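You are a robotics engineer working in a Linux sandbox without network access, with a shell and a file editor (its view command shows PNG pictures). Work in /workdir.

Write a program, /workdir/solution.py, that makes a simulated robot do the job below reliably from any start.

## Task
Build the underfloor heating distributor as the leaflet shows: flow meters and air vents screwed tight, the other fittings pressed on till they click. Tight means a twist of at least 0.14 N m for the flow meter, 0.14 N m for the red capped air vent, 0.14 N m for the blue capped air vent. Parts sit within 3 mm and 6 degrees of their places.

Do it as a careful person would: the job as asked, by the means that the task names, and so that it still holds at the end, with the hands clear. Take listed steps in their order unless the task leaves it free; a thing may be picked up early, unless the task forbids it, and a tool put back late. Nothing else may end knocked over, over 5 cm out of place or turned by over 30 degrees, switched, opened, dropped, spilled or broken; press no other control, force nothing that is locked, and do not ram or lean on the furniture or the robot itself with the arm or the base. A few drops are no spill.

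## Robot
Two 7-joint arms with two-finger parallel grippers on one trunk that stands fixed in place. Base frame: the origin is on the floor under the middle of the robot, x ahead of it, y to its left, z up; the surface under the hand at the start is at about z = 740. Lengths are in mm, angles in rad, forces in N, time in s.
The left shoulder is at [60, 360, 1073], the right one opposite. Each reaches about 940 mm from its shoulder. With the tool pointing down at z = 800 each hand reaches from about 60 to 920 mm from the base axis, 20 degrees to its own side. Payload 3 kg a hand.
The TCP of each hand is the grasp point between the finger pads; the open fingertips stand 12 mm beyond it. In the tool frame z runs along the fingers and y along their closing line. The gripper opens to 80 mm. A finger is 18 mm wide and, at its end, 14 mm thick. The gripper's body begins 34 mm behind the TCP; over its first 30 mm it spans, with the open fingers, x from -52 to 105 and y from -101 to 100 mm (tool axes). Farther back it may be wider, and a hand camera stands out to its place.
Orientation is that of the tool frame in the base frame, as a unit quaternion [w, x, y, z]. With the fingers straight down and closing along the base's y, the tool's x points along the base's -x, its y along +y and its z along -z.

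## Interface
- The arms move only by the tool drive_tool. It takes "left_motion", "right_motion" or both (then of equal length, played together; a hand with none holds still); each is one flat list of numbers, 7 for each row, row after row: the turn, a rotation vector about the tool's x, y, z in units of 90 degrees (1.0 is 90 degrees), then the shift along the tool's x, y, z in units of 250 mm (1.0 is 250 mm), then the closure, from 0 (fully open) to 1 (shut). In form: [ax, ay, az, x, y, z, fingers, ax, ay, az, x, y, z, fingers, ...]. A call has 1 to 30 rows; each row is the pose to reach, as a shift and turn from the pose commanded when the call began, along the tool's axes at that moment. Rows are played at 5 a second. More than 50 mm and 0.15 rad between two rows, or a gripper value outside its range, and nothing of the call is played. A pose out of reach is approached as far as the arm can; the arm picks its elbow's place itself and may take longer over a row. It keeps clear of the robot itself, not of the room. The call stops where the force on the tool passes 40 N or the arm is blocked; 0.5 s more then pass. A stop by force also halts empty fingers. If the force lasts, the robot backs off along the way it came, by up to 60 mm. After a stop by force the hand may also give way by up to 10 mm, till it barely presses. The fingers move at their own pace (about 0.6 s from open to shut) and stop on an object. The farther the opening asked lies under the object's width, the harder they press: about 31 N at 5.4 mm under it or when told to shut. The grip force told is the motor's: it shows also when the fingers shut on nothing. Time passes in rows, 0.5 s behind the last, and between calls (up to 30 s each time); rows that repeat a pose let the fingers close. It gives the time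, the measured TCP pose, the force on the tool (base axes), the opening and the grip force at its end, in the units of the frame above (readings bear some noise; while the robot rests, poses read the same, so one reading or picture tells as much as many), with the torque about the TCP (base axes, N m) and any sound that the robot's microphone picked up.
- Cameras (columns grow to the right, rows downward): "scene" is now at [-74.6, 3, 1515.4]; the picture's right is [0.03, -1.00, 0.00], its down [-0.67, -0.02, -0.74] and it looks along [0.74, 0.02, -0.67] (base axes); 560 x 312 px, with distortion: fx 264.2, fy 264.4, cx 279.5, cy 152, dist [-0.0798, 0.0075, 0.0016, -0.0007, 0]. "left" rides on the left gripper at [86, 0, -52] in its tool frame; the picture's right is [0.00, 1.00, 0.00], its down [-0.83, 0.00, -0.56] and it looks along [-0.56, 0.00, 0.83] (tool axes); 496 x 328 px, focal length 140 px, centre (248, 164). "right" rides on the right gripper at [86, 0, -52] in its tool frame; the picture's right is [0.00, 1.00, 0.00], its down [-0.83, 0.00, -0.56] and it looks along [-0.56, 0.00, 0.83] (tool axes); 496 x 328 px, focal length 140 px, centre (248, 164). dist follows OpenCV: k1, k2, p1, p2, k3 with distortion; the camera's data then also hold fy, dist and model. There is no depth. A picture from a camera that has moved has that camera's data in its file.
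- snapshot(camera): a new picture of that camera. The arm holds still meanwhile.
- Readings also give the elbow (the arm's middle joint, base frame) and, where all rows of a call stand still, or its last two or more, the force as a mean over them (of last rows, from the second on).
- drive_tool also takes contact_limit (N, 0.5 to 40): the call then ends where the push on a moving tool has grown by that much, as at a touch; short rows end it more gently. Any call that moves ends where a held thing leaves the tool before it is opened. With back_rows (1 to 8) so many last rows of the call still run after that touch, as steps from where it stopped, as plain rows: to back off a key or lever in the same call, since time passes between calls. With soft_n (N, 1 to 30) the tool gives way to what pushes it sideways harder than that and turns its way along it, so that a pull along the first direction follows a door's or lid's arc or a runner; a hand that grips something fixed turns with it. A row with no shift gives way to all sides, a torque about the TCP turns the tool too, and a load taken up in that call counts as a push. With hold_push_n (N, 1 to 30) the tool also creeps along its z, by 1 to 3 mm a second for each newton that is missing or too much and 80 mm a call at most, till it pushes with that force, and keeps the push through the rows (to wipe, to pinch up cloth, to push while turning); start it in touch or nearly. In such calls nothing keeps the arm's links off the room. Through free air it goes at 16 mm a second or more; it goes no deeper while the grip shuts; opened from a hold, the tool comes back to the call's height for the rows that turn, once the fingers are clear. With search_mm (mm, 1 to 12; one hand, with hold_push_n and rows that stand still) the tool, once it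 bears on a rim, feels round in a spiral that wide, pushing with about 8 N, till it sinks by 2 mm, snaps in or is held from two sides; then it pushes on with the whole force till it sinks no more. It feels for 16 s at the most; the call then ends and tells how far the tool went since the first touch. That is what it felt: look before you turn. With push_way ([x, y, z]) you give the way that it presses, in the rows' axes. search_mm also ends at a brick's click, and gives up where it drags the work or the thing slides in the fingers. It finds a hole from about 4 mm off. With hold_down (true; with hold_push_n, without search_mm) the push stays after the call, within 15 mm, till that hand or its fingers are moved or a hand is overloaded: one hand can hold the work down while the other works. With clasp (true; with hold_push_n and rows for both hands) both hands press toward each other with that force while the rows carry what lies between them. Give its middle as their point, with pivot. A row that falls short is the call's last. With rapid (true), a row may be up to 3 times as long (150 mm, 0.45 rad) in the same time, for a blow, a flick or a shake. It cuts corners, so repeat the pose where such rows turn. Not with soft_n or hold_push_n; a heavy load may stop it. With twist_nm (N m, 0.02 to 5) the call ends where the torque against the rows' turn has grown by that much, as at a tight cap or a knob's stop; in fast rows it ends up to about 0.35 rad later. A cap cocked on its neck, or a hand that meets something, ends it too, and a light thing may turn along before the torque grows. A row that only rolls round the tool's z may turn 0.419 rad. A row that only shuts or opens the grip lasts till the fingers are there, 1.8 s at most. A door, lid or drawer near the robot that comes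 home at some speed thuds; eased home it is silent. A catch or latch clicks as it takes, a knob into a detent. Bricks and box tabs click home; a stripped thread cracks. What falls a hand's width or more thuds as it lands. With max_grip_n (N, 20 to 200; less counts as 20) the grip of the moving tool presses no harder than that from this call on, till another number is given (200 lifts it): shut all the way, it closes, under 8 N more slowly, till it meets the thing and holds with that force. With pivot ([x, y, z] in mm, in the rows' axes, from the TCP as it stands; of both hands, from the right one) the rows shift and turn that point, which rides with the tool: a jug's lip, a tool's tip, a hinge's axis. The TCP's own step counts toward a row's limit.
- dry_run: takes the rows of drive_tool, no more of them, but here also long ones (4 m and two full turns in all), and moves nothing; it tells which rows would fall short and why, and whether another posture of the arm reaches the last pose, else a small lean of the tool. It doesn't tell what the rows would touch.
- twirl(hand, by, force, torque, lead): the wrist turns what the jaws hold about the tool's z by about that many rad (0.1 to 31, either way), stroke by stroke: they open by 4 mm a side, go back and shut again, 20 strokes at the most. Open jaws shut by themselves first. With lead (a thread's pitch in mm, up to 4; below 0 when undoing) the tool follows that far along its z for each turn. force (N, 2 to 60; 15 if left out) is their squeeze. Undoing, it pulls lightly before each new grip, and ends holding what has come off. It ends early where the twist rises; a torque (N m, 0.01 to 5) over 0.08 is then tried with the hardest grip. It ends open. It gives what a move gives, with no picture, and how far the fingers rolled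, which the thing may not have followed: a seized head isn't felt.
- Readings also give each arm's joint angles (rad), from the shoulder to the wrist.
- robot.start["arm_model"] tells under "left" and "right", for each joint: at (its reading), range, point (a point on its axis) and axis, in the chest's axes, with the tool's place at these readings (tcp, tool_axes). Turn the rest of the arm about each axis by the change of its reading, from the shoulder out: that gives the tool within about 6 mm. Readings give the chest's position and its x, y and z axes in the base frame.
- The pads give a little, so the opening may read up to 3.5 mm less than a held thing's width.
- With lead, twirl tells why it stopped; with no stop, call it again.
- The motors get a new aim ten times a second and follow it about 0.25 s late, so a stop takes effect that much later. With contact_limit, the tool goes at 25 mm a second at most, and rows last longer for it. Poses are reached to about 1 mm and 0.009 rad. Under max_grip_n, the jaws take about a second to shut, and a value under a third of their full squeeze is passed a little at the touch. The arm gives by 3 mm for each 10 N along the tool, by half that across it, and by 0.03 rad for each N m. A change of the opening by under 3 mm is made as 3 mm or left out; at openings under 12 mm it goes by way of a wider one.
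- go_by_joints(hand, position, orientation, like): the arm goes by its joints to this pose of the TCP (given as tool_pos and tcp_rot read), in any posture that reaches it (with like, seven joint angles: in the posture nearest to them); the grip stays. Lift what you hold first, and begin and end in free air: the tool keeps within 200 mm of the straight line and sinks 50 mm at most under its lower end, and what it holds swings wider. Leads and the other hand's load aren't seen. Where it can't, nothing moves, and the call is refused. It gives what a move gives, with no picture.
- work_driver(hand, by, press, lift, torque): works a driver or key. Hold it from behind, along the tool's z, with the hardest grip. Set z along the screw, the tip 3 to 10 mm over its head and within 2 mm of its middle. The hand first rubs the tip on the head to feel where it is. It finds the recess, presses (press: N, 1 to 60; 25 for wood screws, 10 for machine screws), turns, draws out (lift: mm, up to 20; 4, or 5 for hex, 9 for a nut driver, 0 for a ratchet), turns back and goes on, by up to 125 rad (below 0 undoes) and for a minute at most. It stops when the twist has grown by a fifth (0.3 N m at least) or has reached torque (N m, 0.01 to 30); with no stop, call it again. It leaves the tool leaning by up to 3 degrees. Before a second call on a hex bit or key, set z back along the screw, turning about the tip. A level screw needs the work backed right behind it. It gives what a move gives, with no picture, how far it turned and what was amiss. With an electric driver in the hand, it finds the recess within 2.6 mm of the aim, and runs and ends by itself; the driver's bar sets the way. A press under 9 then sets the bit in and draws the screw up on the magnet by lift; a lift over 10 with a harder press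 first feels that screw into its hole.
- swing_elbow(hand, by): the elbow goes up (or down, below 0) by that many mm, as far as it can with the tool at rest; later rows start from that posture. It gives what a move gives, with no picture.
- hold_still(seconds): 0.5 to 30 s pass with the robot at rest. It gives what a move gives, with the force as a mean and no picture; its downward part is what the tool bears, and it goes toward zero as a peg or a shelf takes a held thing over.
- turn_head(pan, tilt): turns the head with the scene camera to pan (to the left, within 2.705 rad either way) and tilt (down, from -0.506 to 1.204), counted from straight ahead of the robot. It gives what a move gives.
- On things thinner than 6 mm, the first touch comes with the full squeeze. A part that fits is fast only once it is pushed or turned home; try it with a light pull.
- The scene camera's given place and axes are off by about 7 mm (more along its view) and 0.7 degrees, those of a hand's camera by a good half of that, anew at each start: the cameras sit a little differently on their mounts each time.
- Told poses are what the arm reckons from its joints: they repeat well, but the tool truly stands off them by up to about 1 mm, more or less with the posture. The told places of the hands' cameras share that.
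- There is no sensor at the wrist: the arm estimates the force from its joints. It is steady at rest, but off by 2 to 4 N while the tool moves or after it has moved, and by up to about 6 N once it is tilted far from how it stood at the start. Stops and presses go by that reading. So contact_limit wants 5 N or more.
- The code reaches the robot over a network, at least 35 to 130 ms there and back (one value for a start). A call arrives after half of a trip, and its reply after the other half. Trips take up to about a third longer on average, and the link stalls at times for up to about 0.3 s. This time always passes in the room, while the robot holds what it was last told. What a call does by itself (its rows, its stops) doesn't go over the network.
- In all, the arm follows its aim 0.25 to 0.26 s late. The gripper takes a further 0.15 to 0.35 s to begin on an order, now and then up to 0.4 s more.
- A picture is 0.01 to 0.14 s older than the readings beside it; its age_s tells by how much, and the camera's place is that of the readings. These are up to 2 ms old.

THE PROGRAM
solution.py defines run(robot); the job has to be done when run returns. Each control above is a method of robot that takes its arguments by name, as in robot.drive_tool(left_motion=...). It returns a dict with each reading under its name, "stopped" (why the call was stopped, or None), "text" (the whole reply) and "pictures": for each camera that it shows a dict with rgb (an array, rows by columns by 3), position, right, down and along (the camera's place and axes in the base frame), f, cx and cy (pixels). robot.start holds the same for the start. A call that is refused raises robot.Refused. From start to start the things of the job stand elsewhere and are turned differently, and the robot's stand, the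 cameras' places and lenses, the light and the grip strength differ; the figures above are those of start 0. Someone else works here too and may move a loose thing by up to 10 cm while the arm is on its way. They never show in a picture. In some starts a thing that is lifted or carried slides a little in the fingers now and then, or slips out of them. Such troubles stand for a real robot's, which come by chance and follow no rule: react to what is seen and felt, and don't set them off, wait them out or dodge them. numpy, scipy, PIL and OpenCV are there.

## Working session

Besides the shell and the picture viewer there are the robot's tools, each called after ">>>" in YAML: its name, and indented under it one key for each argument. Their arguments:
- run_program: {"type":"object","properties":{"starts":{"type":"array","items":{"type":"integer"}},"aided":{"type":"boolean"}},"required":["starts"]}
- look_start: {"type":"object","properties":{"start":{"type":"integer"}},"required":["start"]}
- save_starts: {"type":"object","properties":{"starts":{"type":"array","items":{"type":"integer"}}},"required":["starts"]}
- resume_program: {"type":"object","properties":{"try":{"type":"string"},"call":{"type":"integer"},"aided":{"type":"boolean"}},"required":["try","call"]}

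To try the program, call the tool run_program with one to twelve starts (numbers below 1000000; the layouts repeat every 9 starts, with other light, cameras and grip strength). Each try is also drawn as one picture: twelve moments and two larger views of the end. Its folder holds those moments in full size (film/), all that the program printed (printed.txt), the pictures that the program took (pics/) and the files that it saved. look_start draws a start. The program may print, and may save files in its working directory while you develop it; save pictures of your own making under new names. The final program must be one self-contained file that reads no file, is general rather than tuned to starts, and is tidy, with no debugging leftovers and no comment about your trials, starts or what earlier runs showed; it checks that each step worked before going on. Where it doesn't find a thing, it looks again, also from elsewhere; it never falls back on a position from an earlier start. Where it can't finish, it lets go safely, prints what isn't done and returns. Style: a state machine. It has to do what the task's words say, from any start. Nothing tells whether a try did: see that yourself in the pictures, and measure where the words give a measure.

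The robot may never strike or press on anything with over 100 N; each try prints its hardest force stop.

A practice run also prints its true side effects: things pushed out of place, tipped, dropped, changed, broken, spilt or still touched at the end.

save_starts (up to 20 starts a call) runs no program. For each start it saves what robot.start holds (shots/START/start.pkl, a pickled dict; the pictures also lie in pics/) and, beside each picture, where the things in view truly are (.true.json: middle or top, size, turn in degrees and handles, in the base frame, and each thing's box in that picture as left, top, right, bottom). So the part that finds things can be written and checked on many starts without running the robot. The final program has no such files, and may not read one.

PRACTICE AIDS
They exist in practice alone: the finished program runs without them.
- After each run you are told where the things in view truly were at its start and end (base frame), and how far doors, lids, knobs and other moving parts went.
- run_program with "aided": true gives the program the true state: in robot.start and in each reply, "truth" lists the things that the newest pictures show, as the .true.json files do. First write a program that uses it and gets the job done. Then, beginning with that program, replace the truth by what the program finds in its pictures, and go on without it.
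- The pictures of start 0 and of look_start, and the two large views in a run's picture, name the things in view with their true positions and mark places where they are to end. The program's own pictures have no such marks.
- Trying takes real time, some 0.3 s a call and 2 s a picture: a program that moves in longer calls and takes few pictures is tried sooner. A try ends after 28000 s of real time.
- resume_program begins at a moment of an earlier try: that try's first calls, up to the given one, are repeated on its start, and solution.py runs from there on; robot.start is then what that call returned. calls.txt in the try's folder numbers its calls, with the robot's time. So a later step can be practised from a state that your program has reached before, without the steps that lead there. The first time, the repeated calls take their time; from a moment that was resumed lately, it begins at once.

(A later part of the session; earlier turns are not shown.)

```bash
cd /workdir; cat dev/src/60_machine.py
```

```text
# ---------------------------------------------------------------- the state machine

# Poses of the left hand, mirrored for the right: x, y, height over the table, yaw, lean and roll.
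SURVEY_POSES = ((560, 260, 160, 0, 0, 0), (760, 130, 190, 0, 10, 0), (760, 400, 180, 0, 10, 0),
                (720, 330, 160, 70, 0, 0), (720, 260, 160, -80, 0, 0), (560, 200, 140, -70, -20, 0),
                (520, 180, 120, 0, -25, 0), (520, 280, 130, 0, 0, 25), (520, 160, 130, 0, 0, -25),
                (560, 220, 120, 60, 15, 0))
PARKED = (450, 480, 210, 0, 0, 0)
TABLE = 740.0                   # about; the cameras measure it
PITCH, TURNS = 2.0, 3.0         # of the threads
TWIST = 0.22                    # N m; a stroke that meets this much has found its part tight
HIGH = 300.0                    # over the table; there an arm may swing freely
SLOT_TRIES, ALL_TRIES = 30, 80  # setbacks and moves aside that one slot and the whole job may take
DEAD_ENDS = 3

State = Enum("State", "SURVEY PLAN AIM PICK CARRY LAY INSERT PRESS SCREW RELEASE CHECK REGRIP FIND RECOVER END")


class Hopeless(Exception):
    """The job cannot be finished."""


def aligned(place, hold, seat, kind):
    """The tool's pose near a planned one that puts a held part squarely into its seat."""
    rot = swing((place @ hold).rot[:, 2], seat.rot[:, 2]) @ place.rot
    if not kind.round:
        rot = turn("z", wrap(seat.yaw - (Pose(place.pos, rot) @ hold).yaw, 180)) @ rot
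    return Pose(seat.pos - rot @ hold.pos, rot)


def pecks(kind):
    """Shifts and turns with which to try a seat again."""
    if kind is KINDS["bar"]:
        return [(vec(x, y, 0), yaw) for y in (0, 1.8, -1.8)
                for x, yaw in ((0, 0), (1.3, 0), (-1.3, 0), (0, 0.8), (0, -0.8))]
    return [(turn("z", angle) @ vec(radius, 0, 0), 0) for radius, count in ((0, 1), (1.4, 6), (2.8, 10))
            for angle in np.arange(count) * 360 / count]


class Builder:
    """Each state is the method of its name, and gives the next state."""

    def __init__(self, robot):
        self.robot, self.world = robot, World(TABLE)
        self.hands = {side: Hand(robot, side) for side in SIGN}
        self.hand = None            # the one at work; the other is parked
        self.move = self.seat = self.taken = None
        self.home = False           # whether the part at work has clicked, or is tight
        self.turned = 0.0           # how far it has been screwed in
        self.misses = []            # poses that an arm has refused in the present round of planning
        self.pecks, self.failed = [], []
        self.slot_tries = self.all_tries = self.dead_ends = 0

    def run(self, state=State.SURVEY):
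        try:
            while state is not State.END:
                state = self.step(state)
        except Hopeless as reason:
            print(f"Giving up: {reason}.")
        self.withdraw()
        undone = [slot.name for slot in self.world.slots if not slot.filled] if self.world.board else ["everything"]
        print(f"Not fitted: {', '.join(undone)}." if undone else "The distributor is built.")

    def step(self, state):
        try:
            return getattr(self, state.name.lower())()
        except (Trouble, self.robot.Refused) as trouble:
            print(f"{state.name}: {trouble}")
            self.failed += [self.move] if self.move else []
            self.spend_try()
            return State.RECOVER

    def spend_try(self):
        self.slot_tries, self.all_tries = self.slot_tries + 1, self.all_tries + 1
        if self.slot_tries > SLOT_TRIES or self.all_tries > ALL_TRIES:
            raise Hopeless("too many tries have failed")

    def withdraw(self):
        for hand in self.hands.values():
            try:
                if hand.part:
                    self.free_hand()
                self.park(hand)
            except (Trouble, self.robot.Refused) as trouble:
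                print(f"Withdrawing: {trouble}")

    def stance(self, hand, values):
        x, y, height, yaw, lean, roll = values
        sign = SIGN[hand.side]
        return Pose(vec(x, sign * y, self.world.table + height), tool(sign * yaw, lean, sign * roll))

    def take(self, side):
        """Makes one hand the working one."""
        for hand in self.hands.values():
            if hand.side != side:
                self.park(hand)
        self.hand = self.hands[side]
        return self.hand

    def park(self, hand):
        goal = self.stance(hand, PARKED)
        if apart(hand.pose.pos, goal.pos) > 20:
            hand.travel(self.world, goal, 80)

    def look_round(self, side, stances):
        hand, views = self.take(side), []
        for values in stances:
            hand.travel(self.world, self.stance(hand, values), 80)
            views.append(hand.look())
        return views

    # ---- looking

    def survey(self):
        world, views = self.world, {side: self.look_round(side, SURVEY_POSES) for side in SIGN}
        world.table = float(np.mean([TABLE] + [calibrate(views[side], TABLE, rough=True)[1] for side in SIGN]))
        for side, hand in self.hands.items():
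            hand.mount, _ = calibrate(views[side], world.table, rough=False)
            hand.tint = colour_cast(views[side], world.table)
            for view in views[side]:
                view.tint = hand.tint
        world.find_board(views["left"] + views["right"])
        world.find_missing(views["left"] + views["right"])
        return State.PLAN

    def find(self):
        """Looks for missing parts near where they last were, and then all over the table."""
        world = self.world
        x, y, _ = world.missing[0].middle
        side = "left" if y > world.board.pos[1] else "right"
        x, y = np.clip(x, 540, 800), np.clip(SIGN[side] * y, 20, 480)
        views = self.look_round(side, ((x - 20, y + 110, 170, -55, 5, 0), (x - 70, y, 170, 0, 5, 0),
                                       (x - 30, max(y - 110, 30), 170, 45, 0, 0)))
        for side in (side, *(other for other in SIGN if other != side), None):
            world.review(views)
            world.find_missing(views)
            if not world.missing:
                return State.PLAN
            if side:
                views += self.look_round(side, SURVEY_POSES[:6])
        raise Hopeless(f"the {world.missing[0].name} is nowhere to be seen")

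    # ---- choosing

    def plan(self):
        world, self.misses = self.world, []
        if world.missing:
            self.spend_try()
            return State.FIND
        slot = next((slot for slot in world.slots if not slot.filled), None)
        if slot is None:
            return State.END
        parts = sorted((part for part in world.loose if part.name == slot.name),
                       key=lambda part: (not stands(part), apart(part.pos, slot.seat.pos)))
        urgent = [part for part in world.loose if not stands(part) and part.name not in BARS]
        urgent += [part for part in shut_in(world) if part.name != slot.name]
        self.move = self.clearing_move(urgent) if urgent else None
        self.move = self.move or (self.bar_move(slot, parts[0]) if slot.name in BARS else self.part_move(slot, parts))
        if self.move is None:
            return self.start_over(parts)
        if self.move.slot:
            return State.AIM
        self.spend_try()
        return State.PICK

    def start_over(self, parts):
        """With no way to take these parts, the arms are unwound and the parts are looked for afresh."""
        self.dead_ends += 1
        if self.dead_ends > DEAD_ENDS:
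            raise Hopeless(f"no way to take the {parts[0].name} to its place")
        for side in SIGN:
            self.take(side).unwind(self.world.table + HIGH)
        for part in parts:
            self.world.lose(part)
        return State.PLAN

    def bar_move(self, slot, bar):
        """Takes a bar to its seat, or first a part out of its way."""
        if not stands(bar):
            return None
        for move, blockers in bar_moves(self.world, slot, bar):
            self.misses = []
            move = self.clearing_move(blockers) if blockers else self.best([move])
            if move:
                return move
        return None

    def part_move(self, slot, parts):
        """Takes a part to a slot; failing that to a better spot; failing that, makes room around it."""
        slots = [other for other in self.world.slots if other.name == "clamp" == slot.name and not other.filled]
        moves = [move for slot in slots or [slot] for part in parts if stands(part)
                 for move in fitting_moves(self.world, slot, part)]
        return self.best(moves) or self.clearing_move(parts)

    def clearing_move(self, parts):
        """Sets one of these parts aside, or else a neighbour that hems it in."""
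        def aside(candidates):
            moves = (self.best(moves) for part in candidates for moves in aside_moves(world, part))
            return next(filter(None, moves), None)

        def neighbours():
            for part in filter(lambda part: hemmed_in(world, part), parts):
                others = (other for other in world.loose if other not in parts and other.name not in BARS)
                yield from sorted((other for other in others if apart(other.middle, part.middle) < 140),
                                  key=lambda other: apart(other.middle, part.middle))

        world = self.world
        return aside(parts) or aside(neighbours())

    def best(self, moves):
        """The best of these moves that the arm itself agrees to."""
        def blame(move):
            return sum(move.side == other.side and move.part is other.part
                       and between(move.pick.rot, other.pick.rot) < 25 for other in self.failed)

        for move in sorted(moves, key=lambda move: 2 * blame(move) - move.score)[:60]:
            over_pick, over_place = (pose.at_height(self.world.table + 170) for pose in (move.pick, move.place))
            picks = [rocked(move.pick, ROCKING), move.pick] if move.part.name in BARS else [move.pick]
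            poses = [over_pick, *picks, over_pick, midway(over_pick, over_place), over_place, move.place]
            poses += [move.place.turned(turn("z", spin), move.slot.seat.pos) for spin in move.stroke if spin]
            if not any(side == move.side and miss.near(pose, 12, 4) for side, miss in self.misses for pose in poses):
                hand = self.take(move.side)
                miss = hand.first_miss([midway(hand.pose, over_pick), *poses])
                if miss is None:
                    return move
                self.misses.append((move.side, miss))
        return None

    # ---- taking and carrying

    def aim(self):
        """Measures the seat with the empty hand, held as it will be when it brings the part."""
        slot = self.move.slot
        views = self.hand.look_twice(self.world, self.move.place, 60)
        near = None if slot.name in BARS else (slot.seat.pos, 40)
        fit = settle(slot.base, views, SLIDE, self.world.things, near)
        if fit.share < 0.3 or fit.points < 10:
            raise Trouble(f"the seat of the {slot.name} is not to be seen")
        self.seat = fit.pose @ slot.offset
        return State.PICK

    def pick(self):
        world, hand, move, part = self.world, self.hand, self.move, self.move.part
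        is_bar = part.name in BARS
        opening = BAR_OPENING if is_bar else move.width + SPARE
        if stands(part):
            hand.travel(world, backed(rocked(move.pick, ROCKING), 70) if is_bar else move.pick, opening)
            views = [hand.look()]
        else:
            views = hand.look_twice(world, move.pick, opening)
        world.review(views)
        if world.missing:
            return State.PLAN
        if is_bar:
            goal = rocked(move.pick, ROCKING)
            touched = hand.feel(goal, way=-goal.rot[:, 2])
        elif ease(world, world.terrain(), hand.side, move.pick, opening) == -np.inf:
            self.spend_try()
            return State.PLAN
        else:
            touched = hand.feel(move.pick)
        if touched:
            raise Trouble(f"the fingers met something on their way to the {part.name}")
        views.append(hand.look())
        fit = world.refit(part, views[-1:], 200)
        if fit.share < 0.15 or apart(fit.pose.middle, part.middle) > 3.5:
            world.lose(part)
            raise Trouble(f"the {part.name} has been moved")
        if is_bar:
            part.put(fit.pose)
            self.grip_bar()
        else:
            self.grip_part(views)
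        self.taken, self.home, hand.clicked = hand.pose, False, False
        return State.CARRY

    def grip_part(self, views):
        hand, move, part = self.hand, self.move, self.move.part
        seen = self.world.refit(part, views, 200).pose
        hand.jaws(0, max_grip_n=200)
        if hand.opening < 8 or not move.rough and abs(hand.opening - move.width + 0.7) > 2.5:
            hand.jaws(move.width + SPARE)
            raise Trouble(f"the fingers did not close squarely on the {part.name}")
        hold = hand.pose.inverse() @ seen       # the pads then square the part up and centre it
        middle = (hold @ move.grip).place(PAD * UP)
        hold = hold.turned(swing((hold @ move.grip).rot[:, 1], vec(0, 1, 0)), middle).shifted(vec(0, -middle[1], 0))
        hand.part, hand.hold, hand.width = part, hold, hand.opening if move.rough else move.width

    def grip_bar(self):
        """Shuts on a bar's edges and rocks the tool till the bar has rolled flat between the pads."""
        hand, move = self.hand, self.move
        hand.jaws(0, max_grip_n=200)
        for _ in range(5):
            pick = move.pick.shifted(hand.pose.place(PAD * UP) - move.pick.place(PAD * UP))
            hand.play([rocked(pick, angle * ROCKING) for angle in (0.5, 0, 0.5, 1, 0.5, 0)])
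            if hand.opening < move.width + 1:
                break
        upright = move.place.inverse() @ move.slot.seat
        tilted = (hand.pose @ upright).rot          # the bar now stands on one edge on its rest
        axis = self.world.table + REST_HEIGHT + BAR_TOP / 2 * (abs(tilted[2, 0]) + tilted[2, 2]) - 1
        if abs(hand.opening - move.width) > 1.5 or hand.pose.pos[2] > axis + 4:
            hand.play([hand.pose] * 8, np.linspace(hand.opening, BAR_OPENING, 8))
            raise Trouble(f"the {move.part.name} does not lie flat and deep between the pads")
        held = hand.pose @ upright
        held = held.shifted(hand.pose.rot[:, 2] * (axis - held.place(BAR_TOP / 2 * UP)[2]) / hand.pose.rot[2, 2])
        hand.part, hand.hold, hand.width = move.part, hand.pose.inverse() @ held, move.width
        hand.play(stepped([hand.pose, Pose(hand.pose.pos + vec(-3, 0, 3), move.pick.rot)], 5))

    def target(self):
        """The tool's pose with the held part in its seat."""
        return aligned(self.move.place, self.hand.hold, self.seat, kind_of(self.move.part))

    def carry(self):
        if self.move.slot is None:
            self.hand.travel(self.world, self.move.place)
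            return State.LAY
        self.hand.travel(self.world, self.target())
        if self.move.part.name in BARS:
            self.measure_bar()
        self.pecks = pecks(kind_of(self.move.part))
        return State.INSERT

    def measure_bar(self):
        """Looks how the bar lies between the pads."""
        hand, bar = self.hand, self.hand.part
        view, (x, y, z) = hand.look(), hand.pose.rot.T
        ways_off = [np.r_[x, 0, 0, 0], np.r_[z, 0, 0, 0], np.r_[0, 0, 0, y], np.r_[0, 0, 0, 0.3 * UP]]
        others = [thing for thing in self.world.things if thing is not bar]

        def settled(pose, reaches):
            return settle(Thing(bar.name, pose), [view], ways_off, others, (hand.pose.pos, 200), reaches)

        shifts = (0 * z, -7 * z, 7 * z, 14 * z, 9 * x, -9 * x)
        fit = max((settled(bar.shifted(shift), (6, 4, 2.5)) for shift in shifts), key=lambda fit: fit.share)
        fit = settled(fit.pose, (4, 2.5, 2.5, 1.5, 1.5))
        if fit.share < 0.35:
            raise Trouble(f"the {bar.name} is not to be made out between the fingers")
        hand.hold = hand.pose.inverse() @ fit.pose
        bar.put(fit.pose)

    def lay(self):
        stood = stands(self.taken @ self.hand.hold)
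        self.put_down(self.move.place)
        self.hand.travel(self.world, self.hand.pose)
        if stood:
            self.world.review([self.hand.look()])
        else:                       # it may have rolled, or fallen either way
            self.world.lose(self.move.part)
        return State.PLAN

    def put_down(self, place):
        """Lowers the held part till it stands, and lets go."""
        hand, part = self.hand, self.hand.part
        hand.feel(place.shifted(-1.5 * UP), slow=8)
        hand.let_go(BAR_OPENING if part.name in BARS else hand.width + SPARE)
        part.put(toppled(part, self.world.table + (REST_HEIGHT - OUTLETS if part.name in BARS else 0)))

    # ---- fitting

    def rise(self):
        """How high the held part's foot stands over its seat."""
        return self.hand.pose.pos[2] - self.target().pos[2]

    def at_seat(self):
        return self.move.slot is not None and apart(self.move.part.pos, self.seat.pos) < 10

    def lift_off(self):
        """Raises the held part off its seat, so gently that nothing is torn out; tells whether it came free."""
        hand, start, part = self.hand, self.hand.pose, self.move.part
        way = max(kind_of(part).rim + 3 - self.rise(), 2.5)
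        if part.name in BARS:
            return hand.play(stepped([start, start.shifted(way * UP)], 5))
        ended = hand.play(stepped([start, start.shifted(way * UP)], 1.2), contact_limit=8)
        return ended or hand.pose.pos[2] > start.pos[2] + 2.5

    def insert(self):
        """Lowers the part onto its seat; where it stands on a rim, the next try is a little to the side."""
        hand, part, kind = self.hand, self.move.part, kind_of(self.move.part)
        fasten = State.RELEASE if part.name in BARS else State.SCREW if kind.screwed else State.PRESS
        if self.rise() < kind.rim + 3 and not self.lift_off():
            return fasten
        if not self.pecks:
            raise Trouble(f"the {part.name} does not go into its place")
        (shift, yaw), self.turned = self.pecks.pop(0), 0.0
        goal = self.target().turned(turn("z", yaw), self.seat.pos).shifted(shift)
        touched = hand.feel(goal.shifted(-6 * UP), slow=kind.rim + 10)
        if hand.clicked or touched and -3 < self.rise() < kind.entered:
            self.home = part.name in BARS
            return fasten
        if not 0 < self.rise() < kind.rim + 2.5:
            if part.name not in BARS:
                raise Trouble(f"the {part.name} does not sit in the fingers as it was taken")
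            self.spend_try()
            self.lift_off()
            self.measure_bar()
        return State.INSERT

    def press(self):
        """Presses the part till it clicks; if it does not, it is rocked about its foot in case it has jammed."""
        hand, start = self.hand, self.hand.pose
        for force, angle in ((28, 0), (34, 0), (32, 5), (32, -5)):
            if not hand.clicked:
                goal = start.turned(about(angle * unit(flat(start.rot[:, 1]))), self.seat.pos)
                hand.feel(goal.shifted(-26 * UP), force, slow=26)
        self.home = hand.clicked
        if not self.home and self.lift_off():
            raise Trouble(f"the {self.move.part.name} does not click")
        return State.RELEASE

    def screw(self):
        """Turns the part stroke by stroke, till three strokes in a row end at the twist of a tight one."""
        hand, part, (first, last) = self.hand, self.move.part, self.move.stroke
        wide, axis, entry = release_opening(part, hand.width), part.pos, hand.pose
        depth = np.clip(self.rise(), 0, PITCH * TURNS)

        def arc(start, angle, sink=0.0):
            return [start.turned(turn("z", share * angle), axis).shifted(-share * sink * UP)
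                    for share in np.linspace(0, 1, int(abs(angle) / 7) + 2)[1:]]

        stalls, spin, turned = 0, 0.0, 0.0
        while True:
            start, sink = hand.pose, (1.2 if turned < 60 else 0) + PITCH * (spin - last) / 360
            due = self.turned + spin - last > (TURNS - 0.1) * 360
            free = hand.play(arc(start, last - spin, sink), twist_nm=TWIST if due else 2 * TWIST)
            stalls = 0 if free else stalls + 1
            reached = spin + wrap(hand.pose.yaw - start.yaw)
            turned, self.turned = (angle + max(spin - reached, 10) for angle in (turned, self.turned))
            if stalls == 3 or turned > (TURNS + 2) * 360:
                self.home = True
                return State.RELEASE
            level = entry.shifted(-min(PITCH * turned / 360, depth) * UP)
            back = arc(level.turned(turn("z", reached), axis), first - reached)
            hand.part = None
            hand.play([hand.pose] + back, wide)
            hand.play(back[-1:] * 3, [wide, 0, 0], max_grip_n=200)
            hand.part, spin = part, first

    def release(self):
        hand, part = self.hand, self.move.part
        hand.let_go(hand.width + 18 if part.name in BARS else release_opening(part, hand.width))
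        part.put(Pose(self.seat.pos, part.rot if part.name == "clamp" else self.seat.rot))
        hand.travel(self.world, hand.pose)
        return State.CHECK

    def check(self):
        """Looks whether the part sits where it should; in doubt, also from elsewhere."""
        world, hand, slot, part = self.world, self.hand, self.move.slot, self.move.part
        ways_off = LIFT + ([1] if part.name in BARS else [])
        fit = settle(part, [hand.look()], ways_off, world.things)
        if fit.share < 0.35 or abs(fit.pose.pos[2] - part.pos[2]) > 2:
            views = hand.look_twice(world, self.move.place)
            fit = max((settle(Thing(part.name, part.shifted(rise * UP)), views, ways_off, world.fixtures)
                       for rise in (0, 5, kind_of(part).rim)), key=lambda fit: fit.share)
        if fit.share < 0.3:
            world.lose(part)
            raise Trouble(f"the {part.name} is not in its place")
        if fit.pose.pos[2] > self.seat.pos[2] + 3 or not self.home:
            print(f"The {part.name} is not home yet.")
            self.spend_try()
            part.put(fit.pose)
            return State.REGRIP
        world.loose.remove(part)
        slot.part.put(slot.seat.shifted(flat(fit.pose.pos - self.seat.pos)))
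        slot.filled, self.slot_tries, self.failed = True, 0, []
        return State.PLAN

    def regrip(self):
        """Takes hold again of a part that stands on its seat without being home."""
        hand, part = self.hand, self.move.part
        hand.feel(self.target().shifted(part.pos - self.seat.pos))
        hand.jaws(0, max_grip_n=200)
        hand.part, self.pecks = part, pecks(kind_of(part))
        return State.INSERT

    # ---- setbacks

    def free_hand(self):
        """Puts the held part back where it was taken from; tells whether it was left on its seat instead."""
        hand = self.hand
        if self.at_seat() and (hand.lost_hold() or not self.lift_off()):
            self.release()
            return True
        if hand.lost_hold():
            self.world.lose(hand.part)
            hand.let_go(hand.width + SPARE)
        else:
            hand.travel(self.world, self.taken)
            self.put_down(self.taken)
        return False

    def recover(self):
        """Frees the working hand and looks what has changed."""
        world, hand = self.world, self.hand
        if world.board is None:
            return State.SURVEY
        if hand.cramped() and not (hand.part and self.at_seat()):
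            hand.unwind(world.table + HIGH)
        if hand.part and self.free_hand():
            return State.CHECK
        hand.travel(world, hand.pose)
        if not world.missing:
            world.review([hand.look()])
        return State.PLAN


def run(robot):
    Builder(robot).run()
```

```bash
cd /workdir; cat dev/src/50_hand.py dev/src/40_plan.py
```

```text
# ---------------------------------------------------------------- the hands

CRUISE, LOW = 72.0, 10.0        # least height over the table of an empty gripper, and of a carried part
MARGIN = 17                     # kept from all things on the way


class Hand:
    def __init__(self, robot, side):
        self.robot, self.side = robot, side
        self.mount, self.tint = np.zeros(6), None               # of its camera
        self.asked, self.clicked = 80.0, False                  # the opening; whether a part was heard to go home
        self.part, self.hold, self.width = None, None, 0.0      # what it holds, and that thing's pose in the tool
        self.read(robot.start)

    def read(self, reply):
        w, *xyz = reply[f"{self.side}_tcp_rot"]
        self.pose = Pose(vec(*reply[f"{self.side}_tool_pos"]), Rotation.from_quat([*xyz, w]).as_matrix())
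        self.opening = reply[f"{self.side}_opening"]
        self.stopped, self.text = reply.get("stopped") or "", reply["text"]
        self.clicked = "snap" in self.text or self.clicked and "pop" not in self.text
        if self.part:
            self.part.put(self.pose @ self.hold)
            if self.lost_hold():
                raise Trouble(f"the {self.part.name} slipped out of the fingers")

    def rows(self, poses, openings):
        rows = []
        for pose, opening in zip(poses, openings):
            step = self.pose.inverse() @ pose
            rows += [*Rotation.from_matrix(step.rot).as_rotvec(degrees=True) / 90, *step.pos / 250, 1 - opening / 80]
        return {f"{self.side}_motion": [float(value) for value in rows]}

    def play(self, poses, openings=None, **options):
        """Moves through poses; tells whether it got to their end without a stop."""
        openings = np.broadcast_to(self.asked if openings is None else openings, len(poses))
        for first in range(0, len(poses), 30):
            part = slice(first, first + 30)
            self.asked = openings[part][-1]
            self.read(self.robot.drive_tool(**self.rows(poses[part], openings[part]), **options))
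            if self.stopped:
                return False
        return True

    def reach(self, poses, openings=None, **options):
        """Like play, for motions that are of no use where the arm falls short of their end."""
        ended = self.play(poses, openings, **options)
        if ended and self.cramped() and not self.pose.near(poses[-1], 4, 3):
            raise Trouble(f"the {self.side} arm falls short")
        return ended

    def cramped(self):
        return "out of reach" in self.text

    def unwind(self, height):
        """Rises to a height, and takes the arm from there back to the posture that it began in."""
        place, rot, angles = (self.robot.start[f"{self.side}_{key}"] for key in ("tool_pos", "tcp_rot", "joint angles"))
        goal = self.pose.at_height(height).shifted(vec(-30, 0, 0))
        for _ in range(3):
            self.play(stepped([self.pose, goal], 30)[:30])
            if self.pose.pos[2] > height - 30:
                self.read(self.robot.go_by_joints(hand=self.side, position=place, orientation=rot, like=angles))
                break
            goal = midway(goal, Pose(goal.pos, DOWN))

    def lost_hold(self):
        return self.opening < self.width - 6 or "left the tool" in self.stopped

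    def first_miss(self, poses):
        """The first of a series of poses that the arm would fall short of; None if it reaches them all."""
        try:
            text = self.robot.dry_run(**self.rows(poses, [self.asked] * len(poses)))["text"]
        except self.robot.Refused:
            return poses[-1]
        return poses[int(re.search(r"row (\d+)", text)[1]) - 1] if "short by" in text else None

    def jaws(self, opening, **options):
        self.play([self.pose] * 2, opening, **options)

    def let_go(self, opening):
        self.part = None
        self.jaws(opening)

    def travel(self, world, goal, opening=None):
        """Goes over all things toward a goal, and stops at the safe height above it."""
        opening = self.asked if opening is None else opening
        cloud, floor, pace, margin, corners = gripper_points(max(opening, self.asked)), CRUISE, 42, MARGIN, ()
        if self.part:
            cloud = np.vstack([gripper_points(self.width), self.hold.place(self.part.shape.frame)])
            floor, pace = LOW, 28
            if self.part.name in BARS:
                margin *= 2
            else:
                corners = detour(world.board, self.pose.pos, goal.pos)
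        poses = route(world.terrain(self.part), self.side, self.pose, goal, cloud, world.table + floor, pace, margin,
                      corners)
        rising = [apart(pose.pos, self.pose.pos) < 0.01 and pose is not poses[-1] for pose in poses]
        if not self.reach(poses, np.where(np.cumprod(rising), self.asked, opening)):
            raise Trouble(f"the {self.side} hand was stopped on its way")

    def feel(self, goal, limit=8.0, slow=0.0, way=UP):
        """Lines up with a goal and goes to it against a way, for the last mm slowly; tells whether it touched."""
        distance = max((self.pose.pos - goal.pos) @ way, 0.0)
        slow = min(slow, distance)
        above, near = goal.shifted(distance * way), goal.shifted(slow * way)
        poses = stepped([self.pose, above], 10) + [above] + stepped([above, near], 15) + stepped([near, goal], 2)
        return not self.reach(poses, contact_limit=limit)

    def look(self):
        picture = self.robot.snapshot(camera=self.side)["pictures"][self.side]
        fingers = [Thing("finger", self.pose @ Pose(vec(0, way * self.opening / 2, 0), np.diag([way, way, 1.0])))
                   for way in (1, -1)]
        return View(picture, self.mount, self.tint, fingers)

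    def look_twice(self, world, goal, opening=None):
        """Views from beside a goal and from over it, which together tell heights."""
        across = unit(flat(goal.rot[:, 1]))
        across *= np.sign(across @ (shoulder(self.side) - goal.pos))
        views = []
        for pose in (goal.shifted(45 * across), goal):
            self.travel(world, pose, opening)
            views.append(self.look())
        return views


# ---------------------------------------------------------------- planning grips and routes

PAD = 3.5                               # from the TCP to the pads' middle, along the fingers
HUB, WRIST_RADIUS = 207.0, 60           # from the TCP back to the wrist; how thick that is
SPIN_STEP = 15
SPINS = np.arange(-180, 180, SPIN_STEP)
SPARE = 14.0                            # how much wider than a part the fingers open to take it
BAR_OPENING, BAR_GRIP, BAR_DEPTHS, ROCKING = 62.0, 25.0, (4, 2, 0), 12.0


def box_points(low, high, step):
    axes = [np.linspace(a, b, int(np.ceil((b - a) / step)) + 1) for a, b in zip(low, high)]
    points = np.stack(np.meshgrid(*axes), -1).reshape(-1, 3)
    return points[((points == low) | (points == high)).any(1)]


@lru_cache
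def gripper_points(opening):
    """Points on the fingers, body, plug, camera and wrist, in the tool's frame."""
    finger = box_points((-9, 0, -34), (9, 14, 12), 4.7)
    finger[:, 1] = opening / 2 + finger[:, 1] * (1 + ramp(finger[:, 2], 0, -26) * 12 / 14)
    return np.float32(np.vstack([
        finger, finger * [1, -1, 1],
        box_points((-20, -102, -50), (20, 102, -34), 9), box_points((-31, -102, -90), (31, 102, -50), 16),
        box_points((-52, -16, -81), (-20, 16, -44), 9), box_points((20, -14, -74), (110, 14, -42), 9),
        *(drum(55, (z, z - 30), GREY, sides=16).corners for z in (-110, -170, -230))]))


def shoulder(side):
    return vec(60, 360 * SIGN[side], 1073)


def wrist(side, pos, rot):
    """The wrist's middle at these tool poses; it lies off the tool's axis, toward the raised elbow."""
    ahead = rot[..., 2]
    hub = pos - HUB * ahead
    forearm = unit(hub - shoulder(side)) - 0.5 * UP
    return hub - 88 * unit(forearm - np.sum(forearm * ahead, -1, keepdims=True) * ahead)


def arm_shortfall(terrain, side, pos, rot):
    """By how much tool poses would have to rise for the wrist to clear the things."""
    spine = [pos - way * rot[..., 2] for way in (150, 180, HUB, 240)]
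    return terrain.shortfall(np.stack([*spine, wrist(side, pos, rot)], -2), WRIST_RADIUS)


def strain(side, pos, rot, table, leeway=0):
    """How awkward poses are for an arm: 0 if handy, infinite if they are out of its reach by over a leeway."""
    middle = wrist(side, pos, rot)
    stretch, back = np.linalg.norm(middle - shoulder(side), axis=-1), middle - pos
    twist = SIGN[side] * np.degrees(np.arctan2(np.sum(back * rot[..., 1], -1), np.sum(back * rot[..., 0], -1)))
    yaw = SIGN[side] * heading(rot)
    twist = yaw + wrap(twist - yaw)
    possible = (stretch < 716 + leeway) & (twist < 124) & (abs(yaw) < 166) & (middle[..., 2] > table + 100)
    cost = np.interp(stretch, (670, 705, 716, 724), (0, 1.4, 3, 12))
    cost += np.interp(abs(twist), (45, 100, 124), (0, 0.5, 3))
    return np.where(possible, cost + ramp(-SIGN[side] * pos[..., 1], 80, 220), np.inf)


def ease(world, terrain, side, poses, opening):
    """How good each of an array of tool poses is: its room in mm, less its strain; -inf if it is impossible."""
    pos, rot = np.float32(poses.pos).reshape(-1, 3), np.float32(poses.rot).reshape(-1, 3, 3)
    strains, room = strain(side, pos, rot, world.table), np.full(len(pos), -np.inf)
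    hopeful = np.flatnonzero(np.isfinite(strains) & (arm_shortfall(terrain, side, pos, rot) <= 0))
    cloud = gripper_points(opening)
    for margin, points in ((0, cloud[::9]), (1.5, cloud), (3, cloud), (5, cloud)):
        points = pos[hopeful, None] + points @ rot[hopeful].transpose(0, 2, 1)
        free = (points[..., 2] > world.table + 1 + margin / 3) & (points[..., 0] < world.board.pos[0] + WALL - margin)
        hopeful = hopeful[free.all(1) & (terrain.shortfall(points, margin) <= 0)]
        room[hopeful] = margin or -np.inf
    return (room - strains).reshape(poses.pos.shape[:-1])


def grip(spin, lean, point, shy=0.0):
    """The tool's pose in a part's frame, with the pads' middle at a point or a little short of it."""
    rot = tool(spin, lean)
    return Pose(point - (PAD + shy) * rot[:, 2], rot)


def combined(frames, grips):
    """The tool's poses for each grip on each frame, as one pose of arrays."""
    (places, rots), (offsets, turns) = ((np.array([p.pos for p in poses]), np.array([p.rot for p in poses]))
                                        for poses in (frames, grips))
    return Pose(places + np.einsum("sij,gj->gsi", rots, offsets), np.einsum("sij,gjk->gsik", rots, turns))


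def alike(pose, kind):
    """The frames in which a part looks the same."""
    level = 0 if stands(pose) else np.degrees(np.arctan2(pose.rot[2, 1], pose.rot[2, 0]))
    return [Pose(pose.pos, pose.rot @ turn("z", spin)) for spin in (SPINS + level if kind.round else (0, 180))]


@dataclass
class Move:
    """One part's way in one hand, to its slot or to a free spot on the table."""
    side: str
    part: Thing
    grip: Pose              # the tool in the part's frame, as it closes
    place: Pose             # the tool where it lets go
    width: float
    rough: bool = False     # whether the part may turn as the fingers close
    slot: Slot = None
    score: float = 0.0
    stroke: tuple = (0, 0)  # where a stroke of screwing begins and ends, as spins from the place

    @property
    def pick(self):
        return self.part @ self.grip


def release_opening(part, width):
    return width + (6.5 if part.name == "clamp" else 9.0)


class Takings:
    """Those of some grips with which a hand can take a part where it is."""

    def __init__(self, world, side, part, width, grips, rough=False):
        self.world, self.side, self.part, self.width, self.rough = world, side, part, width, rough
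        picks = combined(alike(part, kind_of(part)), grips)
        scores = ease(world, world.terrain(), side, picks, width + SPARE)
        scores -= 0.03 * np.degrees(np.arccos(np.clip(-picks.rot[..., 2, 2], -1, 1)))
        scores -= np.linspace(0, 0.3, len(grips))[:, None]
        usable = np.flatnonzero(np.isfinite(scores).any(1))
        self.grips, self.scores = [grips[g] for g in usable], scores[usable]
        self.picks = Pose(picks.pos[usable], picks.rot[usable])

    def moves(self, frames, slot=None, promise=0.0):
        """The best moves into these frames; a promise tells what each frame is worth."""
        if not self.grips:
            return []
        world, part, picks, places = self.world, self.part, self.picks, combined(frames, self.grips)
        worth = ease(world, world.terrain(part), self.side, places, release_opening(part, self.width)) + promise
        back = ahead = np.zeros(worth.shape)
        if slot and kind_of(part).screwed:          # the strokes need room to both sides
            back, ahead = (np.cumprod([np.roll(worth, way * k, 1) > 0.5 for k in range(1, 5)], 0).sum(0)
                           for way in (-1, 1))
            worth = np.where((ahead >= 2) & (back + ahead >= 3), worth + 0.6 * (back + ahead - 8), -np.inf)
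        moves = []
        for g in np.flatnonzero(np.isfinite(worth).any(1)):
            scores = self.scores[g, :, None] + worth[g]
            scores -= 0.008 * abs(heading(picks.rot[g])[:, None] - heading(places.rot[g]))
            for i, j in zip(*np.unravel_index(np.argsort(-scores, None)[:6], scores.shape)):
                if np.isfinite(scores[i, j]):
                    moves.append(Move(self.side, part, part.inverse() @ Pose(picks.pos[g, i], picks.rot[g, i]),
                                      Pose(places.pos[g, j], places.rot[g, j]), self.width, self.rough, slot,
                                      scores[i, j], (SPIN_STEP * back[g, j], -SPIN_STEP * ahead[g, j])))
        return moves


def upright_grips(kind):
    return [grip(0, lean, height * UP) for height in kind.heights[:2] for lean in range(-30, 31, 5)]


def fitting_moves(world, slot, part):
    """The moves that take a standing part straight to a slot."""
    kind = kind_of(part)
    takings = [Takings(world, side, part, kind.width, upright_grips(kind)) for side in SIGN]
    moves = [move for taking in takings for move in taking.moves(alike(slot.seat, kind), slot)]
    for move in moves:
        move.score -= apart(part.pos, slot.seat.pos) / 100
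    return moves


def fitters(world, slot):
    """The hands that can work at a slot."""
    kind = kind_of(slot)
    places = combined(alike(slot.seat, kind), [grip(0, lean, kind.heights[0] * UP) for lean in (0, 10, 20)])
    return [side for side in SIGN if np.isfinite(strain(side, places.pos, places.rot, world.table)).any()]


def free_spots(world, part):
    """Places in front of the board from which a part can go on to its slot, nearest first."""
    slot = min((slot for slot in world.slots if slot.name == part.name and not slot.filled),
               key=lambda slot: apart(slot.seat.pos, part.pos))
    berths = [(other.middle, other.shape.radius + (55 if stands(other) else 110))
              for other in world.loose if other is not part]
    spots = [world.board.place(vec(x, y, 0)) for x in (-175, -215, -255) for y in range(-480, 481, 30)]
    spots = [spot for spot in spots
             if (apart(spot, part.pos) > 50 or not stands(part))
             and all(apart(spot, middle) > berth for middle, berth in berths)
             and any(strain(side, spot + 20 * UP, DOWN, world.table) < 0.5 for side in fitters(world, slot))]
    chosen = []
    for spot in sorted(spots, key=lambda spot: apart(spot, part.middle) + 0.3 * apart(spot, slot.seat.pos)):
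        if all(apart(spot, other) > 55 for other in chosen):
            chosen.append(spot)
    return chosen[:5]


def lying_at(part, spot, tilt, across):
    """The frames of a part that touches the table at a spot, tilted about the grip's closing line."""
    frames = []
    for yaw in SPINS:
        rot = turn("ZYZ", [yaw, tilt, -across])
        lowest = (part.shape.corners @ rot[2]).min()
        frames.append(Pose(spot - flat(rot @ part.shape.middle) - lowest * UP, rot))
    return frames


@lru_cache
def side_grips(kind, across):
    """Grips on the sides of a fallen part, with which it can be raised."""
    return [grip(spin, lean, height * UP, shy) for shy in (0, 5) for height in kind.heights
            for spin in (across, across + 180) for lean in range(-180, 180, 5)]


def rough_grips(part, tilt, across, slant):
    """Grips across or along a part, give or take a slant, with which it can only be moved."""
    frame, ends = lying_at(part, 0 * UP, tilt, across)[0], np.ptp(part.shape.corners, axis=0)
    points = frame.place(part.shape.middle + np.outer((0, -0.3, 0.3), ends * (ends == ends.max())))
    return [frame.inverse() @ grip(spin, lean, flat(point) + max(point[2], 11 + abs(lean) / 12) * UP)
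            for point in points for spin in SPINS[abs(wrap(SPINS, 90)) <= slant] for lean in (0, -15, 15, 30, 45)]


def prospects(world, part, spot, tilt, across, width):
    """For each yaw of a part that lies at a spot: how well it could be raised further."""
    kind, terrain = kind_of(part), world.terrain(part)
    grips, lower = side_grips(kind, across), max(rest for rest in kind.rests if rest < tilt - 50 or not rest)
    picks, places = (combined(lying_at(part, spot, angle, across), grips) for angle in (tilt, lower + kind.topple))
    return np.max([ease(world, terrain, side, picks, width + SPARE)
                   + ease(world, terrain, side, places, width + SPARE).max(1, keepdims=True) for side in SIGN], (0, 1))


def aside_moves(world, part):
    """Sets of moves that take a part to a free spot and leave it as upright as they can, best set first."""
    kind, spots, lies = kind_of(part), free_spots(world, part), nearest_rest(part)
    across, width = 0, kind.width
    if not kind.round and abs(part.rot[2, 1]) > 0.3:        # on its side, a clamp is raised by its ends
        across, width = 90, np.ptp(part.shape.corners[:, 0])

    def sets(takings, rest, tilt):
        for spot in spots if any(taking.grips for taking in takings) else ():
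            promise = prospects(world, part, spot, rest, across, width) if rest else 0.0
            frames = lying_at(part, spot, tilt, across)
            yield [move for taking in takings for move in taking.moves(frames, None, promise)]

    grips = upright_grips(kind) if stands(part) else side_grips(kind, across)
    square = [Takings(world, side, part, width, grips) for side in SIGN]
    for rest in kind.rests:
        for tilt in rest + kind.topple * np.arange(3):
            if tilt == lies or tilt < lies - 30:
                yield from sets(square, rest, tilt)
    for slant in (15, 45):
        grips = rough_grips(part, lies, across, slant)
        for span in (66, 48, 30):
            yield from sets([Takings(world, side, part, span, grips, True) for side in SIGN], lies, lies)


def hemmed_in(world, part):
    """Whether a part could be taken if there were no other loose parts around it."""
    bare = copy(world)
    bare.loose = [other for other in world.loose if other is part or other.name in BARS]
    return any(aside_moves(bare, part))


def bar_moves(world, slot, bar):
    """The moves that take a bar from its rest to its seat, each with the loose parts that are in its way.

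    The rest is so far off that the tool has to reach it rolled back; the bar rolls with it as the grip shuts."""
    side = "left" if bar.pos[1] > world.board.pos[1] else "right"
    parts = [(part, Terrain([part])) for part in world.loose if part.name not in BARS]
    axis, options = vec(0, BAR_GRIP, BAR_TOP / 2), []
    for depth, lean, roll in product(BAR_DEPTHS, (-10, -16, -22), range(24, 43, 2)):
        level = grip(90 * SIGN[side], lean, axis)
        rolled = backed(level.turned(turn("y", -roll), axis).shifted(vec(-3, 0, 0)), -depth)
        move = Move(side, bar, rolled, slot.seat @ level, BAR_TOP, slot=slot)
        first = rocked(move.pick, ROCKING)
        strains = sum(strain(side, pose.pos, pose.rot, world.table, 8) for pose in (first, move.pick, move.place))
        if np.isfinite(strains):
            swept = [move.pick, *(backed(first, way) for way in (0, 20, 40, 60))]
            points = np.vstack([*(pose.place(gripper_points(BAR_OPENING)) for pose in swept),
                                slot.seat.place(bar.shape.frame)])
            blockers = [part for part, terrain in parts if terrain.shortfall(points, 5) > 0]
            move.score = 2 * depth - 10 * len(blockers) - roll / 4 - strains / 2
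            options.append((move, blockers))
    return sorted(options, key=lambda option: -option[0].score)


def rocked(pose, angle):
    """The tool turned about the closing line through the pads' middle."""
    return pose.turned(about(-angle * pose.rot[:, 1]), pose.place(PAD * UP))


def backed(pose, way):
    return pose.shifted(-way * pose.rot[:, 2])


def shut_in(world):
    """The loose parts that could not be taken any more once the distributor has grown around them."""
    built = [world.board, *world.rests, *(slot.part for slot in world.slots)]
    parts = []
    for part in world.loose:
        if part.name not in BARS and stands(part):
            kind = kind_of(part)
            step = min(k for k, slot in enumerate(world.slots[::-1]) if slot.name == part.name)
            terrain = Terrain([part, *built[:len(built) - step - 1]])
            picks = combined(alike(part, kind), upright_grips(kind))
            if max(ease(world, terrain, side, picks, kind.width + SPARE).max() for side in SIGN) < 1.6:
                parts.append(part)
    return parts


def waypoint(pose):
    """A tool's pose as x, y, z, its yaw, and its tilt about the base's x and y."""
    tilt = swing(-UP, pose.rot[:, 2])
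    return np.r_[pose.pos, heading(tilt.T @ pose.rot), Rotation.from_matrix(tilt).as_rotvec(degrees=True)[:2]]


def posed(row):
    return Pose(row[:3], about(flat(row[4:])) @ tool(row[3]))


def midway(start, goal):
    return posed((waypoint(start) + waypoint(goal)) / 2)


def stepped(poses, pace):
    """The rows of a motion through some poses."""
    waypoints = np.array([waypoint(pose) for pose in poses])
    steps = np.diff(waypoints, axis=0)
    costs = np.max([np.linalg.norm(steps[:, :3], axis=1) / pace, -steps[:, 2] / 15,
                    np.hypot(abs(steps[:, 3]), np.linalg.norm(steps[:, 4:], axis=1)) / 6.5], 0)
    total = np.r_[0, np.cumsum(costs + 1e-6)]
    marks = np.linspace(0, total[-1], int(np.ceil(total[-1])) + 1)[1:]
    return [posed(row) for row in np.transpose([np.interp(marks, total, column) for column in waypoints.T])]


def detour(board, start, goal):
    """The corners of a way round the distributor, for what falls in between its bars is beyond the fingers' reach."""
    (x, y, _), (goal_x, goal_y, _) = board.inverse().place(np.array([start, goal]))
    front, flank = -150, 260 if y > 20 else -215
    inward = goal_x > front and -215 < goal_y < 260
    corners = [(front, goal_y)] if inward else []
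    if x > front and (inward or goal_y / flank < 1):
        corners = [(front, flank if y / flank > 1 else y), *corners]
        if inward and abs(flank - goal_y) < goal_x - front:
            corners = [(goal_x, flank)]
    return [board.place(flat(corner)) for corner in corners]


def route(terrain, side, start, goal, cloud, floor, pace, margin, corners=()):
    """A way up, across and down toward a goal, as low as the floor and the margin over the things allow."""
    ends = np.array([waypoint(start), waypoint(goal)])
    track = np.array([start.pos, *corners, goal.pos])[:, :2]
    marks = np.r_[0, np.cumsum(np.linalg.norm(np.diff(track, axis=0), axis=1) + 1e-9)]
    rows = np.linspace(*ends, 120)
    rows[:, :2] = np.transpose([np.interp(np.linspace(0, marks[-1], len(rows)), marks, column) for column in track.T])
    line = [posed(row) for row in rows]
    points = np.array([pose.at_height(0).place(cloud) for pose in line])
    needed = np.maximum(terrain.shortfall(points, margin), floor - points[..., 2].min(1))
    rots = np.array([pose.rot for pose in line])
    needed = np.maximum(needed, rows[:, 2] + arm_shortfall(terrain, side, rows[:, :3], rots))
    needed[[0, -1]] = np.maximum(needed[[0, -1]], ends[:, 2])
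    ridge = np.minimum(np.maximum.accumulate(needed), np.maximum.accumulate(needed[::-1])[::-1])
    run = np.linspace(0, marks[-1] + np.linalg.norm(ends[1, 3:] - ends[0, 3:]), len(line))
    line = [pose.at_height(z) for pose, z in zip(line, (ridge - abs(run - run[:, None])).max(1))]
    rise = stepped([start, line[0]], pace)
    return rise + rise[-1:] + stepped(line, pace) + stepped([line[-1], goal.at_height(needed[-1])], pace)
```

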